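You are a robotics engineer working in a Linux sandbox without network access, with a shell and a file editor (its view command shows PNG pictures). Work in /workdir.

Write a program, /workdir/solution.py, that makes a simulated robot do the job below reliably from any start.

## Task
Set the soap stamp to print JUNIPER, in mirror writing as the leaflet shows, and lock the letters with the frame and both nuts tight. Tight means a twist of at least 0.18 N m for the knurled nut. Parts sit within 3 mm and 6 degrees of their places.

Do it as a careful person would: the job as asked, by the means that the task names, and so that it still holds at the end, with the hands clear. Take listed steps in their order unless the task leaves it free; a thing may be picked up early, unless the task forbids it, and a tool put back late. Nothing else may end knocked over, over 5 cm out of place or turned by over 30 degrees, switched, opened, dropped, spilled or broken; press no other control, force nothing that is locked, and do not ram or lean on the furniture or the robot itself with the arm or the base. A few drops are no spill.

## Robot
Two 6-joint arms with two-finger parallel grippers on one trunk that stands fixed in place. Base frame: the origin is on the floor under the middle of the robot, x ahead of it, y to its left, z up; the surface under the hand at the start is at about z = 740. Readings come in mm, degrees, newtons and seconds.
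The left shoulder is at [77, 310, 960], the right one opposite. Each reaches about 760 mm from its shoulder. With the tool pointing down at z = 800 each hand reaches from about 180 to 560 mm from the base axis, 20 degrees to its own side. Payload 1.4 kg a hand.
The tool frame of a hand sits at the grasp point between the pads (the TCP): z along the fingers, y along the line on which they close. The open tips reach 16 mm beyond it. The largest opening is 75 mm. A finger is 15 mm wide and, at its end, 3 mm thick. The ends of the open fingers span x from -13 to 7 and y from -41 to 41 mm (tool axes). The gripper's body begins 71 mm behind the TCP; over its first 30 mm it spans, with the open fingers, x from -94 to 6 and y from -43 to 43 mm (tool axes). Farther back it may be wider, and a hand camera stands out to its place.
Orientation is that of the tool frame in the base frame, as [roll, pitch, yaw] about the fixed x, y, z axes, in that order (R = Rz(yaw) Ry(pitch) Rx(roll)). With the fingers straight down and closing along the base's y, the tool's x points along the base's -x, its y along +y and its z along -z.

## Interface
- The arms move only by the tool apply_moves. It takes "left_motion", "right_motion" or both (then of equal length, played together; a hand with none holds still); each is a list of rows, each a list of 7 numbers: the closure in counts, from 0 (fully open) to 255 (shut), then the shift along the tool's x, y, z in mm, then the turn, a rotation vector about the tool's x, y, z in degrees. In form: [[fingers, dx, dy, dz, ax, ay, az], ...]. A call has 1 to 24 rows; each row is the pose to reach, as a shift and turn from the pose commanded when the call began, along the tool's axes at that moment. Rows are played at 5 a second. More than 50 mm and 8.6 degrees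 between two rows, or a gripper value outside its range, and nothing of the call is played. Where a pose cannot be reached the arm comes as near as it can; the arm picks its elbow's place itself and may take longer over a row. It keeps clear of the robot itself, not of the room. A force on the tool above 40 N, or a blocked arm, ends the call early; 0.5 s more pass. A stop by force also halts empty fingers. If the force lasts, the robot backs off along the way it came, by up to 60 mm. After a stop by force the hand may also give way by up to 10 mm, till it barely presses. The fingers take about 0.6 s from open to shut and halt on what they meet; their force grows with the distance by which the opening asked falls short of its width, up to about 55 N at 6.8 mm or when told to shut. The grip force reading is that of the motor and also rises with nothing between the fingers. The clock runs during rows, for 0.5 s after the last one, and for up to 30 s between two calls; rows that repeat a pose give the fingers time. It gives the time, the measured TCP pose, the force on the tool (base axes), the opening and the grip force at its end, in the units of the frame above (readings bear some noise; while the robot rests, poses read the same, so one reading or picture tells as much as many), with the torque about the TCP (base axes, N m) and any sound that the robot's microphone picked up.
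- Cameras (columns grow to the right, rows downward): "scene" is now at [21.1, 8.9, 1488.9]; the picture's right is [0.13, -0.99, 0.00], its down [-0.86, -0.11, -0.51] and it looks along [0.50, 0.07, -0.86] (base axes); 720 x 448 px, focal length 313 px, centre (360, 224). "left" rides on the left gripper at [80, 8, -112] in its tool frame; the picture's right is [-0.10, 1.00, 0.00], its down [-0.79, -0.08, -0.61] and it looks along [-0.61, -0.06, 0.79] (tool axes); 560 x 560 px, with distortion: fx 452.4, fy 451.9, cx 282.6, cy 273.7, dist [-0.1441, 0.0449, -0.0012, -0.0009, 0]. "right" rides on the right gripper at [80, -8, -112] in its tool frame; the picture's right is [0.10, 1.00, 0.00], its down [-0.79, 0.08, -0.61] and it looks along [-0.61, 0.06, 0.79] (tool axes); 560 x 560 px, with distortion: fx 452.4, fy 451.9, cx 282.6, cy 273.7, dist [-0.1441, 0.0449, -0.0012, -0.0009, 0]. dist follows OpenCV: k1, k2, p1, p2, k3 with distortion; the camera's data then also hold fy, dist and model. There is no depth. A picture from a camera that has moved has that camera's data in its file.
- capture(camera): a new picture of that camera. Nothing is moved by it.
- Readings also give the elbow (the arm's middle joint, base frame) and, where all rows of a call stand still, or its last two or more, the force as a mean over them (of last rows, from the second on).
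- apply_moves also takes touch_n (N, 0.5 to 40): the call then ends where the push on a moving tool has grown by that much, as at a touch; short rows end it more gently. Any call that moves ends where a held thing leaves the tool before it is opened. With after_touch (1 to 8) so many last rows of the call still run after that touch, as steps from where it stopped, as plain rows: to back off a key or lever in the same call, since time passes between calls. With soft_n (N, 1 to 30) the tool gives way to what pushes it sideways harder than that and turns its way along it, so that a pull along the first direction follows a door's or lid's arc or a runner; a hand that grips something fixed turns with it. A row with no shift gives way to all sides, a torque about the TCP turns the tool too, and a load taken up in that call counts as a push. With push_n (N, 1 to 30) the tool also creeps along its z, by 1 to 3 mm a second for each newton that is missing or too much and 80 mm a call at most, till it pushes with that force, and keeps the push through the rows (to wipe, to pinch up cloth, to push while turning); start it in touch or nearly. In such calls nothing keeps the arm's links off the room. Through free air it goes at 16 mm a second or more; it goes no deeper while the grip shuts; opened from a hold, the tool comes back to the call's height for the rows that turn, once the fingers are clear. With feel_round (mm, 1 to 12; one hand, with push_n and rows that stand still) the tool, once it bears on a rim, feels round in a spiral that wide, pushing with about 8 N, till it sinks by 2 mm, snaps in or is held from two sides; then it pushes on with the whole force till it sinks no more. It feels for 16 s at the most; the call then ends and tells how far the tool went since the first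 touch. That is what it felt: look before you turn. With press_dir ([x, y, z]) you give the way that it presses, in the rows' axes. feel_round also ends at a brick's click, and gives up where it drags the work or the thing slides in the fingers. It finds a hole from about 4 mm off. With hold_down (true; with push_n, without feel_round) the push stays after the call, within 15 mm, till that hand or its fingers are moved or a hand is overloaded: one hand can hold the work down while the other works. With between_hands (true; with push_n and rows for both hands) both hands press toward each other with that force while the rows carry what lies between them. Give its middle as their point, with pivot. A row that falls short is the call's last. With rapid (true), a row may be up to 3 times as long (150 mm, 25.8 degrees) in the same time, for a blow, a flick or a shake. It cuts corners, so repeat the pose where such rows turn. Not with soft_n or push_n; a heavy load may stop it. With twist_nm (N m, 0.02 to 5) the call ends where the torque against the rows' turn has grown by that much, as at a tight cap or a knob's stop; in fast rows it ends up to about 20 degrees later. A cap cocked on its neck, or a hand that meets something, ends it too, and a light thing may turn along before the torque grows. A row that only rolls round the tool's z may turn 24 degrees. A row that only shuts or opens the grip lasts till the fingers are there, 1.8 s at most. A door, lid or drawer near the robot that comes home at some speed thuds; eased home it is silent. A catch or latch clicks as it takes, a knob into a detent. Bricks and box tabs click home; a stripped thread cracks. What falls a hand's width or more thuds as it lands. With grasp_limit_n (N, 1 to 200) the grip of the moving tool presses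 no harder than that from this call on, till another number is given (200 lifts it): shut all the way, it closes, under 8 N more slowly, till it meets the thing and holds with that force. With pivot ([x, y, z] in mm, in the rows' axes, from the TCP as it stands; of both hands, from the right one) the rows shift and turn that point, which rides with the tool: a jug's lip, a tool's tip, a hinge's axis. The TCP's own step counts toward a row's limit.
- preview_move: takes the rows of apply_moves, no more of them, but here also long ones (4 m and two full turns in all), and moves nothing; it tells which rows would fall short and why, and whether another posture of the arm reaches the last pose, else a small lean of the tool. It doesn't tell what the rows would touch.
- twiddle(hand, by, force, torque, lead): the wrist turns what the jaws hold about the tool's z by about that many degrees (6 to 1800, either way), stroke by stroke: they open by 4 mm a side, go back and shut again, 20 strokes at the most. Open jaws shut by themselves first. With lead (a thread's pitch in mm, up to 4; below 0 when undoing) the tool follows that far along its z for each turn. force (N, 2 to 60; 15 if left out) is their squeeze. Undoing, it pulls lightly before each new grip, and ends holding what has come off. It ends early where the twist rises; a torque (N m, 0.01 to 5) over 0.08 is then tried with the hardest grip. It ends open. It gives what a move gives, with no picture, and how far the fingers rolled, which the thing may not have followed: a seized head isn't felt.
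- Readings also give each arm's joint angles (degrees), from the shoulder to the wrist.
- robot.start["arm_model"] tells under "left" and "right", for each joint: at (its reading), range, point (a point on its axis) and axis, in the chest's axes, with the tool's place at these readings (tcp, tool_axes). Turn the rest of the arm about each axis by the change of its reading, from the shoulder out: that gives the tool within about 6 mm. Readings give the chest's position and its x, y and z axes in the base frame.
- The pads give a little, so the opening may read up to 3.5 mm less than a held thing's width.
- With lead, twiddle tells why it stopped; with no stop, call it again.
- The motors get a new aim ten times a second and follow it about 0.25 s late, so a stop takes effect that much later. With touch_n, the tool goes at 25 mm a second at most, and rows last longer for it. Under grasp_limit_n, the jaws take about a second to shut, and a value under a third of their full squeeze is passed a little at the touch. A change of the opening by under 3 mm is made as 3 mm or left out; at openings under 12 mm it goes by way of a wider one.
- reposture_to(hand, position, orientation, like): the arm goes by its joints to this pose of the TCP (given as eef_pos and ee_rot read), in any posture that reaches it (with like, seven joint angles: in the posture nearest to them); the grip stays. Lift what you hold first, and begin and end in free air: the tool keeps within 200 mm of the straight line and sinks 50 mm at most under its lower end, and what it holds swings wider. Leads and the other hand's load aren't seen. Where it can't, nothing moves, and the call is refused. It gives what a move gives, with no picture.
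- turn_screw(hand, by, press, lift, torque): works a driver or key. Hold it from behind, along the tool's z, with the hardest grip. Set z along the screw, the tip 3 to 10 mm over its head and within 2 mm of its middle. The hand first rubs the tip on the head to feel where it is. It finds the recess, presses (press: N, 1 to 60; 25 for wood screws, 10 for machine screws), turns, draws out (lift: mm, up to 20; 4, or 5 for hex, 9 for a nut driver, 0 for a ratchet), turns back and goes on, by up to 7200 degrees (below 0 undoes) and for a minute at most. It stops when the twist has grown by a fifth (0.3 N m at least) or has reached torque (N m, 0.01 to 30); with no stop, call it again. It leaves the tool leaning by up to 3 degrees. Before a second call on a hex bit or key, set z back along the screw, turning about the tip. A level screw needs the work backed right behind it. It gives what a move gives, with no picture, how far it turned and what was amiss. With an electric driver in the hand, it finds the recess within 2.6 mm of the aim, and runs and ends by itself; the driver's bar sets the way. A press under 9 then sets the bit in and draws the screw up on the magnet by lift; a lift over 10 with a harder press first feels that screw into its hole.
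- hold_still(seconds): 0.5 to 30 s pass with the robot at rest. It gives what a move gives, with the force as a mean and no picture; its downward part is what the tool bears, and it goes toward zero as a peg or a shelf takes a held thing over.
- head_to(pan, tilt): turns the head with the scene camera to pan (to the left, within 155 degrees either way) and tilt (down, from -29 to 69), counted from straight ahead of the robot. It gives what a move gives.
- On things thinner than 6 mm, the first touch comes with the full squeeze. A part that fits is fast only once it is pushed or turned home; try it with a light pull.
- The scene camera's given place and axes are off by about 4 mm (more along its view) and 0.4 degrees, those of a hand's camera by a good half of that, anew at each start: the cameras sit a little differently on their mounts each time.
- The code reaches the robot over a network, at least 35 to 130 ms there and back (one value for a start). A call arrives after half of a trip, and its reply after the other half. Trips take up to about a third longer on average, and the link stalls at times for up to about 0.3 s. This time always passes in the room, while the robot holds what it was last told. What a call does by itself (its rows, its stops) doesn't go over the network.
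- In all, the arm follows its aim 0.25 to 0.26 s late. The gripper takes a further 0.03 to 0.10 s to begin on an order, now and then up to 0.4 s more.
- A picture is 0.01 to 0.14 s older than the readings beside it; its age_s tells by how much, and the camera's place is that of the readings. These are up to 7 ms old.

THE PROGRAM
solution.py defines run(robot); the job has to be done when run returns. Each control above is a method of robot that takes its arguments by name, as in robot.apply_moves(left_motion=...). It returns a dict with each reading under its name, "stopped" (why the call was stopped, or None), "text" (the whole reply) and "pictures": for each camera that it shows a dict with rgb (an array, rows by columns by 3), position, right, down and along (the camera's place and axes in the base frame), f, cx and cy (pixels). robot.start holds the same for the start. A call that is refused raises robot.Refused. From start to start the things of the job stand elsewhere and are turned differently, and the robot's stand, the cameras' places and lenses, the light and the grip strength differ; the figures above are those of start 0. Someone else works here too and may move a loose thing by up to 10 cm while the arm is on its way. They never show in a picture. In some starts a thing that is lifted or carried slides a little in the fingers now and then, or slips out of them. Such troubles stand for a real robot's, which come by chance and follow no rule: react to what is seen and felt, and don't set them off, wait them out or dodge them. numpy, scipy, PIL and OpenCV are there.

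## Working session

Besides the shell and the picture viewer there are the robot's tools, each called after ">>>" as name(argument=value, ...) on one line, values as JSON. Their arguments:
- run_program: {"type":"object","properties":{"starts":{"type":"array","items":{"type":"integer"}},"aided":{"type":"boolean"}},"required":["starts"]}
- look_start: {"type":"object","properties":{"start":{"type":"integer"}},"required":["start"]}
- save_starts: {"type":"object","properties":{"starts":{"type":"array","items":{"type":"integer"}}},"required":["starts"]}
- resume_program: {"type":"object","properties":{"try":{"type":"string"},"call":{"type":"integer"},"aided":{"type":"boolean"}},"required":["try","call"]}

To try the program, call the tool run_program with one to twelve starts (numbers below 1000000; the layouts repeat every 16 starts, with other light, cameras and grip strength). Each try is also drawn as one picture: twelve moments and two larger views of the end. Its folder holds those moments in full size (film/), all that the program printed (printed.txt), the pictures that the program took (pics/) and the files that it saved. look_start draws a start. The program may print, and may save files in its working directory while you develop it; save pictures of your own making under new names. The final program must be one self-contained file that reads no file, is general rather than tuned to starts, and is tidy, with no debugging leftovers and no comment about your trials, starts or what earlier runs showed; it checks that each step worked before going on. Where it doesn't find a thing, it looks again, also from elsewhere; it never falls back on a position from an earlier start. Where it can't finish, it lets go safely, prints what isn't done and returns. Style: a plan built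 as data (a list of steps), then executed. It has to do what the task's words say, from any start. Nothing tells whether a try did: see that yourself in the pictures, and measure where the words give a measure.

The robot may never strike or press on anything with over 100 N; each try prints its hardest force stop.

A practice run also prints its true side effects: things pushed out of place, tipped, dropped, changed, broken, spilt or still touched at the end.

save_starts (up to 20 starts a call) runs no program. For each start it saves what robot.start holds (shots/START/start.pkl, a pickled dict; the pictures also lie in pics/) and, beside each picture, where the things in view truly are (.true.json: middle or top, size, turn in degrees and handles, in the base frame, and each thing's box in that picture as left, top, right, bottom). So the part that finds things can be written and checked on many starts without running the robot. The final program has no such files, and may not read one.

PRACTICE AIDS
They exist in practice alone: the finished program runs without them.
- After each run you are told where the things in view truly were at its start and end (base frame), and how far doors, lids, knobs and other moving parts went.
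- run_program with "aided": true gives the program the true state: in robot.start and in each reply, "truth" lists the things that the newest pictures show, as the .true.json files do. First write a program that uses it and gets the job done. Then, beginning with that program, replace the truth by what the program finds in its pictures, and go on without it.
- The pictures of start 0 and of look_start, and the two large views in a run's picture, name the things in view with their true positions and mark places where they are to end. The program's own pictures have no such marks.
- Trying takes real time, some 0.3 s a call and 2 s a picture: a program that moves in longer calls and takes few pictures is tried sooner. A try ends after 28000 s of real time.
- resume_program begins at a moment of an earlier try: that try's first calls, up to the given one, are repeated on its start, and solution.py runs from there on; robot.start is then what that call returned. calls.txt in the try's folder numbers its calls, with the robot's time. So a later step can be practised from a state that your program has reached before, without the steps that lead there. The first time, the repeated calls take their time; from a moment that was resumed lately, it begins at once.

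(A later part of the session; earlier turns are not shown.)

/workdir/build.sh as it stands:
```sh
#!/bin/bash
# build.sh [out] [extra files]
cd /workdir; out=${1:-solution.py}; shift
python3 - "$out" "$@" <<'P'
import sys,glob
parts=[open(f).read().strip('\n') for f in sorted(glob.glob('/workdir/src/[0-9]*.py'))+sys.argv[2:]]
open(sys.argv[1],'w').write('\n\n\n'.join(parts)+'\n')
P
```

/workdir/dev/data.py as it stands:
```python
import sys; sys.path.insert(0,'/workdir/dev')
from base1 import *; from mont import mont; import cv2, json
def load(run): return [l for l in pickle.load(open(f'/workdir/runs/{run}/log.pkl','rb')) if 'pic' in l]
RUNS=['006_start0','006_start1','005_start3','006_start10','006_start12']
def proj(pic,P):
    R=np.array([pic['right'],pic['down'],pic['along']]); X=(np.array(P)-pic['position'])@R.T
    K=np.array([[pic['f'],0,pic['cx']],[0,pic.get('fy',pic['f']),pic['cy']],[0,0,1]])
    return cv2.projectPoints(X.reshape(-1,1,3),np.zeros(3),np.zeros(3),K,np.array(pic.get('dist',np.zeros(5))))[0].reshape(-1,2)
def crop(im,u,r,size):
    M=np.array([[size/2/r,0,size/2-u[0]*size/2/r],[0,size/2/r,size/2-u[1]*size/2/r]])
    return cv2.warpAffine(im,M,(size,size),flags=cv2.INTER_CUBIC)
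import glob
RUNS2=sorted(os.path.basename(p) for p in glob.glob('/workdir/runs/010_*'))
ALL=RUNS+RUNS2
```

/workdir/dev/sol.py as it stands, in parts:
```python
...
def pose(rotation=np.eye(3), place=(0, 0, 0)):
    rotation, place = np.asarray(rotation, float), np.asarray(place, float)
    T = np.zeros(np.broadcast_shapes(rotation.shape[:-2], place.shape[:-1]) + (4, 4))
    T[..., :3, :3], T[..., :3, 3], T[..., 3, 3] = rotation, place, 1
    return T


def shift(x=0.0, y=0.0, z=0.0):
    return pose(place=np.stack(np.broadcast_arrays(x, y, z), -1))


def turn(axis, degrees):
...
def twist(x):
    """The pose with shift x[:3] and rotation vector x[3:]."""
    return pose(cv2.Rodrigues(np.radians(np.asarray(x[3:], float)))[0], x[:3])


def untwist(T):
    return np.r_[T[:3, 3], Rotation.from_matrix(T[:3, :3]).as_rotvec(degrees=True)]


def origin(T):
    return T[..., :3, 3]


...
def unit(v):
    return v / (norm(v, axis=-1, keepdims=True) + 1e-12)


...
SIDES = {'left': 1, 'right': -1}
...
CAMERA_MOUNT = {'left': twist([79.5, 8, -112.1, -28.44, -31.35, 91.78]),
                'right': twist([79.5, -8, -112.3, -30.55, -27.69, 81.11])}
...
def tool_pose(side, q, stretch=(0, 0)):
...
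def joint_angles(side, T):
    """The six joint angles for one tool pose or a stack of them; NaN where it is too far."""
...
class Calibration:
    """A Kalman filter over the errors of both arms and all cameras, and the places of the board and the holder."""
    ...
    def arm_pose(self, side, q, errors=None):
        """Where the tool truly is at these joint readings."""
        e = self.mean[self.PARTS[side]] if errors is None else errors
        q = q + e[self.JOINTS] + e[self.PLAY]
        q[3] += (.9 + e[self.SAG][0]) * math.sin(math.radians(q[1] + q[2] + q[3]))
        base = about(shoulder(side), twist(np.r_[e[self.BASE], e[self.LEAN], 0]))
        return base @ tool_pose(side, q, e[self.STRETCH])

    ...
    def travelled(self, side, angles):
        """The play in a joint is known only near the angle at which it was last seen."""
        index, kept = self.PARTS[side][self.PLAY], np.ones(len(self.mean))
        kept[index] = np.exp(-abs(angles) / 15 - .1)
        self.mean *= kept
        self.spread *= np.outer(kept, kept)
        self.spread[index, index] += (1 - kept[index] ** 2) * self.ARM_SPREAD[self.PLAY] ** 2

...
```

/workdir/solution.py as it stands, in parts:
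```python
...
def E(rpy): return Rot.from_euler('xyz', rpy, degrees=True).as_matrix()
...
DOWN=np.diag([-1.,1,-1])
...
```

View /workdir/tmp/m.png

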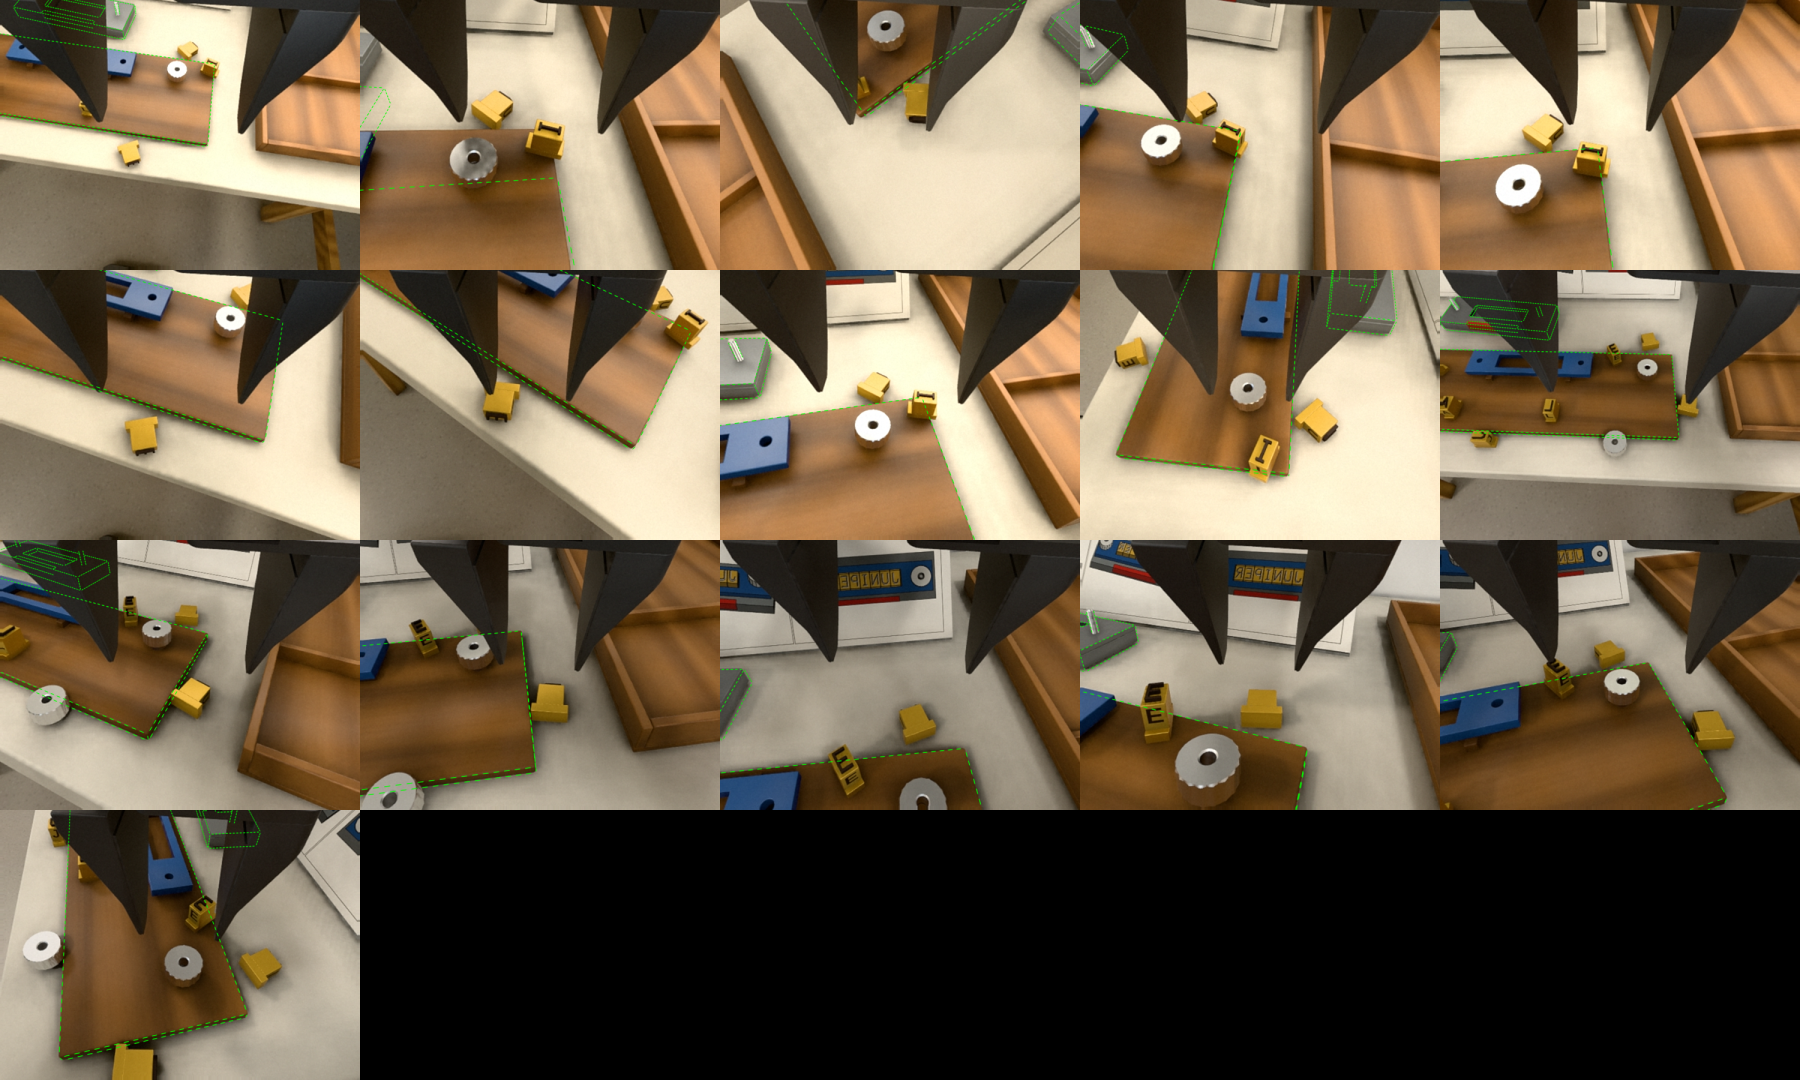

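```bash
cd /workdir/dev; python3 -c "
from t_vis import *
for r in ALL[:3]:
  for h in SIDES:
    D=[];Q=[]
    for l in load(r):
        if l['cam']!=h: continue
        p=l['pic']; T=pose(Rotation.from_matrix(np.transpose([p['right'],p['down'],p['along']])).as_matrix(),p['position'])@inv(CAMERA_MOUNT[h])
        R=pose(E(l['rep'][h+'_ee_rot']),l['rep'][h+'_eef_pos']); J=tool_pose(h,np.delete(l['rep'][h+'_joint angles'],2))
        D.append(np.r_[origin(T)-origin(R),untwist(inv(R)@T)]); Q.append(np.r_[origin(T)-origin(J),untwist(inv(J)@T)[3:]])
    print(np.mean(D,0),np.std(D,0)); print('     ',np.mean(Q,0),np.std(Q,0))
print(load(ALL[0])[3]['rep']['text'])
"
cd ../src; cat > 60_motion.py <<'E'
# ------------------------------------------------------------------------------------------------------ motion

class Setback(Exception):
    """A step went wrong in a way that a fresh look and another attempt may mend."""


JOINT_LAG = np.array([.24, .88, .5, .6, .5, .42])
PARKED = np.array([-35., 5, 100, 70, 90, -20])
FULL_WIDTH = 75.0


class Arm:
    """One arm. Friction keeps each joint short of its aim, so every aim is set ahead by that lag."""

    def __init__(self, robot, side, calibration):
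        self.robot, self.side, self.calibration = robot, side, calibration
        self.q, self.closure = PARKED, 0.0
        self.read(robot.start)
        self.aim = self.q

    def read(self, reply):
        rotation = Rotation.from_euler('xyz', reply[f'{self.side}_ee_rot'], degrees=True).as_matrix()
        q = joint_angles(self.side, pose(rotation, reply[f'{self.side}_eef_pos']))
        if np.isnan(q).any():
            q = np.delete(reply[f'{self.side}_joint angles'], 2)
        self.calibration.travelled(self.side, q - self.q)
        self.q, self.reply = q, reply
        self.width, self.force = reply[f'{self.side}_width'], np.array(reply[f'{self.side}_wrist_force'])

    @property
    def tool(self):
        return self.calibration.arm_pose(self.side, self.q)

    def angles(self, T):
        return self.calibration.angles(self.side, T)

    def reposture(self, q):
        T = tool_pose(self.side, q)
        orientation = Rotation.from_matrix(T[:3, :3]).as_euler('xyz', degrees=True)
        self.read(self.robot.reposture_to(hand=self.side, position=origin(T).tolist(), orientation=orientation.tolist(),
                                          like=np.insert(q, 2, 0).tolist()))
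        self.aim = q

    def send(self, aims, **options):
        """Plays joint aims, one a row, with more rows between those that lie too far apart."""
        path = [self.aim]
        for aim in aims:
            step = untwist(inv(tool_pose(self.side, path[-1])) @ tool_pose(self.side, aim))
            count = 1 + int(max(norm(step[:3]) / 35, norm(step[3:]) / 7, abs(aim - path[-1]).max() / 7))
            path += list(np.linspace(path[-1], aim, count + 1)[1:])
        for first in range(1, len(path), 24):
            part, back = path[first:first + 24], inv(tool_pose(self.side, self.aim))
            rows = [[self.closure] + untwist(back @ tool_pose(self.side, aim)).tolist() for aim in part]
            self.read(self.robot.apply_moves(**{f'{self.side}_motion': rows}, **options))
            self.aim = part[-1]

    def follow(self, path, **options):
        """Moves through joint angles, one set a row."""
        lead, aims = np.clip((self.aim - self.q) / JOINT_LAG, -1, 1), []
        for before, q in itertools.pairwise([self.q] + list(path)):
            lead = np.clip(lead + (q - before) / .05, -1, 1)
            aims.append(q + lead * JOINT_LAG)
        self.send(aims, **options)

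    def line(self, start, end, step):
        change = untwist(inv(start) @ end)
        count = 1 + int(max(norm(change[:3]) / step, norm(change[3:]) / 6))
        return [self.angles(start @ twist(change * k / count)) for k in range(1, count + 1)]
E
cat > ../dev/x_prec.py <<'E'
import pickle
def run(robot):
    c=Calibration(); a=Arm(robot,'left',c); a.reposture(PARKED); log=[]
    rng=np.random.default_rng(0)
    for p,yaw,pit in [((520,60,850),90,-30),((420,200,850),20,0),((480,120,860),-60,10)]:
        T=shift(*p)@turn('z',yaw)@turn('y',-pit)@DOWN
        a.follow(np.linspace(a.q,a.angles(shift(z=30)@T),20)[1:])
        for name,up,step,hold in [('a',20,5,0),('b',20,2,0),('c',8,1.2,0),('d',20,5,3)]:
            for k in range(6):
                G=shift(*rng.normal(0,1,3))@T
                a.follow(a.line(a.tool,shift(z=up)@G,10)); u=origin(a.tool)-origin(G)-[0,0,up]; lu=a.aim-a.q
                P=a.line(a.tool,G,step); a.follow(P+P[-1:]*hold)
                log.append((p,name,origin(a.tool)-origin(G),a.aim-a.q,a.q-P[-1],u,lu))
        for k in range(10):
            G=shift(*rng.normal(0,1.5,2),0)@a.tool; q=a.angles(G)
            a.follow([q]); log.append((p,'small',origin(a.tool)-origin(G),a.aim-a.q,a.q-q,0*u,lu))
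        for k in range(10):
            G=shift(*rng.normal(0,1.5,2),0)@a.tool; q=a.angles(G); aim=q+np.clip((q-a.q)/.05,-1,1)*JOINT_LAG; A=tool_pose('left',aim)
            # approach the aim by pure translation from inside the dead band
            D=rng.normal(0,1,(300,3)); D=unit(D)*3; Q=joint_angles('left',pose(place=D)@A); d=D[np.argmin(np.maximum((Q-aim)*np.sign(q-a.q),0).max(1))]
            a.send([joint_angles('left',shift(*d*f)@A) for f in(1,0,1,0,1,.5,0)]); log.append((p,'dith',origin(a.tool)-origin(G),a.aim-a.q,a.q-q,0*u,lu))
    pickle.dump(log,open('log.pkl','wb'))
E
cd ..; ./build.sh solution.py dev/x_prec.py
```

```text
[-0.36  0.8  -0.29  0.33  0.35  0.22  0.05  0.01  0.01] [0.21 0.17 0.17 0.59 0.53 0.22 0.05 0.05 0.03]
      [-0.37  0.8  -0.32  0.05  0.03  0.01] [0.31 0.28 0.24 0.06 0.06 0.05]
[ 0.05 -0.24  0.26 -0.08 -0.1  -0.24  0.01 -0.01  0.  ] [0.17 0.17 0.16 0.3  0.17 0.14 0.05 0.03 0.08]
      [-0.15 -0.27  0.16  0.01  0.02  0.01] [0.3  0.18 0.28 0.08 0.04 0.07]
[ 0.4   1.11 -0.3  -0.12  0.53  0.26  0.02  0.02  0.06] [0.27 0.21 0.16 0.91 0.58 0.33 0.05 0.05 0.04]
      [ 0.47  1.06 -0.23  0.01  0.01  0.05] [0.29 0.24 0.27 0.06 0.05 0.04]
[-0.26 -0.47  0.36  0.2  -0.23 -0.35 -0.01  0.01  0.08] [0.2  0.22 0.2  0.33 0.44 0.17 0.04 0.04 0.04]
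      [-0.23 -0.43  0.36 -0.01  0.01  0.07] [0.27 0.29 0.3  0.05 0.06 0.04]
[-0.71 -1.02 -0.21  0.47 -0.71  0.2  -0.   -0.03  0.04] [0.28 0.2  0.18 0.66 0.67 0.31 0.05 0.04 0.02]
      [-0.71 -1.01 -0.16 -0.   -0.05  0.04] [0.38 0.27 0.24 0.05 0.05 0.04]
[ 0.34  0.42  0.41 -0.38  0.37 -0.36 -0.01 -0.08  0.04] [0.2  0.16 0.11 0.13 0.27 0.18 0.02 0.02 0.02]
      [ 0.38  0.5   0.3  -0.01 -0.05  0.04] [0.2  0.18 0.1  0.05 0.03 0.05]
time_s: 10.3
left_eef_pos: [403.7, 101.2, 878.6]
left_ee_rot: [-179.2, -0.3, 90.7]
left_wrist_force: [0.6, -0.9, -1.6]
left_moment: [-0.04, 0.07, 0.03]
left_width: 75.1
left_gripper_force: 0.0
left_joint angles: [35.1, 36.7, 0.0, 79.1, 64.9, 89.8, -54.2]
left_elbow: [206.0, 198.0, 1171.9]
right_eef_pos: [274.9, -469.7, 974.3]
right_ee_rot: [-178.3, 3.8, 164.7]
right_wrist_force: [2.2, -1.6, -0.1]
right_moment: [-0.02, 0.0, -0.04]
right_width: 75.1
right_gripper_force: 0.0
right_joint angles: [-35.0, 5.5, 0.0, 99.6, 70.8, 90.3, -19.7]
right_elbow: [96.9, -325.9, 1223.1]
left joints allow a turn about the tool's z of: [60.0, -180.0]
chest position: [0.0, -0.1, 960.0]
chest axes: [[1.0, 0.0, 0.0], [0.0, 1.0, 0.0], [0.0, 0.0, 1.0]]
head pan, tilt: [7.5, 59.6]
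```

>>> run_program(starts=[0,7], aided=true)

```text
start 0: the program ran to its end; ended at 310 s after 208 calls; force stops 0; side effects: none; picture: runs/011_start0/film.png
truly, at the start (base frame, mm): type holder middle [528.0, 40.0, 760.0], turned -90.0 degrees; letter j type block middle [332.0, 214.0, 752.0], turned -81.0 degrees; letter u type block middle [369.0, -83.0, 760.0], turned -90.0 degrees; letter n type block middle [439.0, 259.0, 751.0], turned -166.0 degrees; letter i type block middle [478.0, -78.0, 752.0], turned 166.0 degrees; letter p type block middle [409.0, 239.0, 757.0], turned -159.0 degrees; letter e type block middle [403.0, -149.0, 760.0], turned 57.0 degrees; letter r type block middle [374.0, 167.0, 760.0], turned 8.0 degrees; locking frame middle [436.0, 40.0, 759.0], turned -90.0 degrees; knurled nut middle [457.0, 155.0, 758.0], turned -56.0 degrees; knurled nut middle [334.0, 76.0, 750.0], turned 89.0 degrees; gift tray middle [515.0, -320.0, 754.0], turned -90.0 degrees; letter l type block middle [369.0, -1.0, 760.0], turned -90.0 degrees; face cloth middle [461.0, 390.0, 760.0], its own corners [[548.0, 425.0, 772.0], [472.0, 350.0, 742.0], [536.0, 347.0, 747.0], [345.0, 487.0, 750.0]], 28% lying open; type board middle [405.0, 40.0, 747.0], turned -90.0 degrees; letter a type block middle [369.0, 122.0, 760.0], turned -90.0 degrees
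truly, at the end (base frame, mm): type holder middle [528.0, 40.0, 760.0], turned -90.0 degrees; letter j type block middle [332.0, 214.0, 752.0], turned -81.0 degrees; letter u type block middle [369.0, -83.0, 760.0], turned -90.0 degrees; letter n type block middle [439.0, 259.0, 751.0], turned -166.0 degrees; letter i type block middle [478.0, -78.0, 752.0], turned 166.0 degrees; letter p type block middle [409.0, 239.0, 757.0], turned -159.0 degrees; letter e type block middle [403.0, -149.0, 760.0], turned 57.0 degrees; letter r type block middle [374.0, 167.0, 760.0], turned 8.0 degrees; locking frame middle [436.0, 40.0, 759.0], turned -90.0 degrees; knurled nut middle [457.0, 155.0, 758.0], turned -56.0 degrees; knurled nut middle [334.0, 76.0, 750.0], turned 89.0 degrees; letter a type block middle [369.0, 122.0, 760.0], turned -90.0 degrees; type board middle [405.0, 40.0, 747.0], turned -90.0 degrees; letter l type block middle [369.0, -1.0, 760.0], turned -90.0 degrees; leaflet middle [679.0, 46.0, 873.0], turned -90.0 degrees; slatted soap dish middle [612.0, 343.0, 749.0], turned -90.0 degrees

start 7: the program ran to its end; ended at 325 s after 208 calls; force stops 0; side effects: none; picture: runs/011_start7/film.png
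truly, at the start (base frame, mm): type holder middle [526.0, -41.0, 760.0], turned -91.0 degrees; letter j type block middle [488.0, 105.0, 746.0], turned 156.0 degrees; letter u type block middle [480.0, -199.0, 756.0], turned -103.0 degrees; letter n type block middle [412.0, 170.0, 760.0], turned -12.0 degrees; letter i type block middle [334.0, -5.0, 752.0], turned -12.0 degrees; letter p type block middle [355.0, 195.0, 746.0], turned 105.0 degrees; letter e type block middle [391.0, -6.0, 760.0], turned -25.0 degrees; letter r type block middle [417.0, -167.0, 760.0], turned -34.0 degrees; locking frame middle [436.0, -10.0, 759.0], turned -90.0 degrees; knurled nut middle [394.0, 125.0, 758.0], turned -123.0 degrees; knurled nut middle [412.0, -215.0, 750.0], turned 168.0 degrees; face cloth middle [461.0, 340.0, 760.0], its own corners [[548.0, 375.0, 772.0], [472.0, 300.0, 742.0], [536.0, 297.0, 747.0], [345.0, 437.0, 750.0]], 28% lying open; letter l type block middle [369.0, -51.0, 760.0], turned -90.0 degrees; type board middle [405.0, -10.0, 747.0], turned -90.0 degrees; letter a type block middle [369.0, 72.0, 760.0], turned -90.0 degrees; guest soap middle [606.0, 405.0, 752.0], turned -87.0 degrees
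truly, at the end (base frame, mm): type holder middle [526.0, -41.0, 760.0], turned -91.0 degrees; letter j type block middle [488.0, 105.0, 746.0], turned 156.0 degrees; letter u type block middle [480.0, -199.0, 756.0], turned -103.0 degrees; letter n type block middle [412.0, 170.0, 760.0], turned -12.0 degrees; letter i type block middle [334.0, -5.0, 752.0], turned -12.0 degrees; letter p type block middle [355.0, 195.0, 746.0], turned 105.0 degrees; letter e type block middle [391.0, -6.0, 760.0], turned -25.0 degrees; letter r type block middle [417.0, -167.0, 760.0], turned -34.0 degrees; locking frame middle [436.0, -10.0, 759.0], turned -90.0 degrees; knurled nut middle [394.0, 125.0, 758.0], turned -123.0 degrees; knurled nut middle [412.0, -215.0, 750.0], turned 168.0 degrees; letter a type block middle [369.0, 72.0, 760.0], turned -90.0 degrees; type board middle [405.0, -10.0, 747.0], turned -90.0 degrees; face cloth middle [461.0, 340.0, 760.0], its own corners [[548.0, 375.0, 772.0], [472.0, 300.0, 742.0], [536.0, 297.0, 747.0], [345.0, 437.0, 750.0]], 28% lying open; slatted soap dish middle [612.0, 293.0, 749.0], turned -90.0 degrees; letter l type block middle [369.0, -51.0, 760.0], turned -90.0 degrees
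```

```bash
cd /workdir; python3 -c "
import pickle,numpy as np,itertools,glob
np.set_printoptions(suppress=True,precision=2,linewidth=190)
for f in sorted(glob.glob('runs/011_*/log.pkl')):
  L=pickle.load(open(f,'rb'))
  for k,g in itertools.groupby(L,lambda l:l[:2]):
    g=list(g); e=np.array([l[2] for l in g]); lag=np.array([l[3] for l in g]); dq=np.array([l[4] for l in g])
    print(k[1],e.mean(0),e.std(0),'lag',lag.mean(0) if len(k[1])==1 else '',dq.std(0),np.mean([l[6] for l in g],0) if k[1]=='a' else '')
"
```

```text
a [-0.26 -0.1   0.18] [0.41 0.48 1.08] lag [ 0.17  0.82  0.72 -0.94  0.02  0.14] [0.05 0.3  0.43 0.37 0.05 0.18] [ 0.14 -0.91 -0.42  0.2  -0.15  0.04]
b [-0.42  0.02 -0.94] [0.42 0.7  1.01] lag [ 0.02  0.86  0.32 -0.46  0.12 -0.09] [0.09 0.17 0.27 0.23 0.04 0.15] 
c [-0.46  0.06 -0.36] [0.68 0.82 0.91] lag [ 0.   -0.35  0.57 -0.8  -0.03  0.21] [0.1  0.11 0.18 0.19 0.15 0.13] 
d [-0.13  0.01 -1.13] [0.84 0.77 2.03] lag [ 0.08  0.69  0.59 -0.68 -0.06  0.03] [0.11 0.25 0.39 0.35 0.09 0.1 ] 
small [-0.96 -0.   -1.37] [1.06 0.78 1.16] lag  [0.11 0.16 0.26 0.29 0.1  0.15] 
dith [-0.7  -0.01 -0.56] [1.25 0.93 0.81] lag  [0.1  0.16 0.32 0.15 0.02 0.08] 
a [ 0.05 -0.2  -0.82] [0.33 0.47 0.47] lag [-0.17  0.62  0.7  -0.73  0.01 -0.3 ] [0.05 0.1  0.13 0.12 0.06 0.08] [-0.16 -0.79 -0.37  0.25  0.02 -0.37]
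b [ 0.13 -0.22 -0.26] [0.3  0.5  0.32] lag [ 0.04  0.67  0.77 -0.82  0.13 -0.01] [0.09 0.09 0.1  0.14 0.19 0.11] 
c [-0.15  0.27 -0.23] [1.14 0.56 0.91] lag [-0.05  0.39  0.74 -0.89  0.19 -0.18] [0.06 0.11 0.3  0.19 0.2  0.07] 
d [ 0.07 -0.34  0.36] [0.25 0.58 0.75] lag [-0.12  0.71  0.83 -0.94 -0.07 -0.32] [0.08 0.14 0.19 0.17 0.09 0.15] 
small [-0.73  0.07 -0.43] [1.12 0.79 0.77] lag  [0.11 0.14 0.14 0.29 0.07 0.09] 
dith [ 0.09 -0.35 -0.12] [1.46 0.69 0.68] lag  [0.11 0.13 0.16 0.25 0.05 0.12] 
a [ 0.13 -0.2  -0.41] [0.53 0.73 1.22] lag [-0.04  0.37  0.79 -0.79 -0.   -0.15] [0.08 0.14 0.46 0.34 0.19 0.13] [ 0.01 -1.21 -0.05  0.1   0.13 -0.14]
b [ 0.09 -0.64  0.32] [1.03 0.68 1.03] lag [-0.05  0.39  1.09 -1.09 -0.37 -0.2 ] [0.07 0.12 0.45 0.23 0.09 0.11] 
c [-0.23 -0.03  0.36] [0.87 0.54 1.98] lag [-0.14 -0.3   0.75 -0.9  -0.09 -0.08] [0.1  0.15 0.36 0.38 0.13 0.11] 
d [ 0.22 -0.76 -0.01] [0.41 0.61 1.29] lag [ 0.02  0.72  0.78 -0.74  0.03  0.  ] [0.09 0.22 0.14 0.2  0.16 0.13] 
small [-0.03 -0.55 -0.64] [0.78 0.5  1.15] lag  [0.05 0.21 0.18 0.17 0.12 0.12] 
dith [-0.24  0.03 -0.48] [1.02 0.78 1.66] lag  [0.09 0.13 0.39 0.39 0.1  0.17] 
a [-0.26 -0.18 -1.22] [1.3  0.45 2.32] lag [ 0.04  0.72  0.53 -0.63  0.04  0.16] [0.09 0.22 0.52 0.41 0.16 0.06] [-0.03 -1.01 -0.37  0.34 -0.26 -0.05]
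b [-0.47  0.31 -0.2 ] [0.42 0.67 0.45] lag [-0.02  0.85  0.51 -0.75 -0.15 -0.07] [0.09 0.07 0.19 0.28 0.05 0.2 ] 
c [-1.51 -0.58 -2.2 ] [0.99 0.59 1.03] lag [ 0.06  0.38  0.37 -0.67 -0.1   0.14] [0.09 0.11 0.32 0.39 0.04 0.09] 
d [-0.76 -0.46 -1.19] [0.48 0.47 0.81] lag [ 0.12  0.81  0.36 -0.54 -0.09  0.01] [0.06 0.12 0.28 0.31 0.13 0.12] 
small [-0.85 -0.37 -0.82] [2.16 1.37 2.  ] lag  [0.13 0.19 0.52 0.41 0.05 0.17] 
dith [-0.89 -0.15 -0.7 ] [0.75 0.78 0.96] lag  [0.09 0.11 0.18 0.19 0.05 0.1 ] 
a [-0.4  -0.07 -1.51] [0.57 0.8  0.99] lag [-0.09  0.62  0.53 -0.61 -0.11 -0.2 ] [0.08 0.23 0.33 0.31 0.15 0.09] [-0.06 -0.81 -0.39  0.33 -0.28 -0.08]
b [-0.32 -0.61 -0.67] [0.49 0.61 0.36] lag [-0.04  0.55  0.83 -0.94 -0.35  0.31] [0.11 0.12 0.16 0.12 0.07 0.12] 
c [-1.02  0.17 -1.56] [0.93 0.67 0.77] lag [-0.01  0.56  0.21 -0.59  0.32 -0.1 ] [0.11 0.13 0.31 0.17 0.05 0.13] 
d [-0.93 -0.89 -1.63] [0.41 0.58 0.98] lag [-0.07  0.66  0.42 -0.57 -0.23  0.2 ] [0.09 0.15 0.14 0.11 0.07 0.05] 
small [-1.21  0.17 -1.28] [0.94 0.73 0.83] lag  [0.11 0.21 0.27 0.22 0.05 0.11] 
dith [-0.13 -0.04 -0.35] [0.9  0.94 1.  ] lag  [0.14 0.15 0.16 0.14 0.06 0.08] 
a [-0.49 -0.67 -1.91] [0.31 0.8  1.66] lag [-0.09  0.44  0.57 -0.6  -0.09 -0.04] [0.13 0.17 0.21 0.2  0.12 0.15] [-0.07 -0.8  -0.26  0.25  0.03 -0.19]
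b [-0.26  0.39 -1.9 ] [0.71 0.69 0.94] lag [-0.12  0.64  0.49 -0.58 -0.09 -0.04] [0.1  0.12 0.35 0.27 0.07 0.17] 
c [-0.46  0.   -2.01] [0.58 0.76 1.56] lag [-0.13 -0.2   0.36 -0.47 -0.26 -0.04] [0.12 0.12 0.35 0.26 0.13 0.05] 
d [-0.61  0.45 -3.29] [0.84 0.82 2.42] lag [-0.05  0.39  0.38 -0.48  0.06  0.03] [0.11 0.18 0.4  0.35 0.06 0.05] 
small [-0.88  0.39 -2.08] [1.2  0.6  1.18] lag  [0.08 0.17 0.29 0.25 0.07 0.09] 
dith [-0.76  0.25 -1.92] [0.67 0.86 0.74] lag  [0.12 0.1  0.24 0.33 0.07 0.13] 
```

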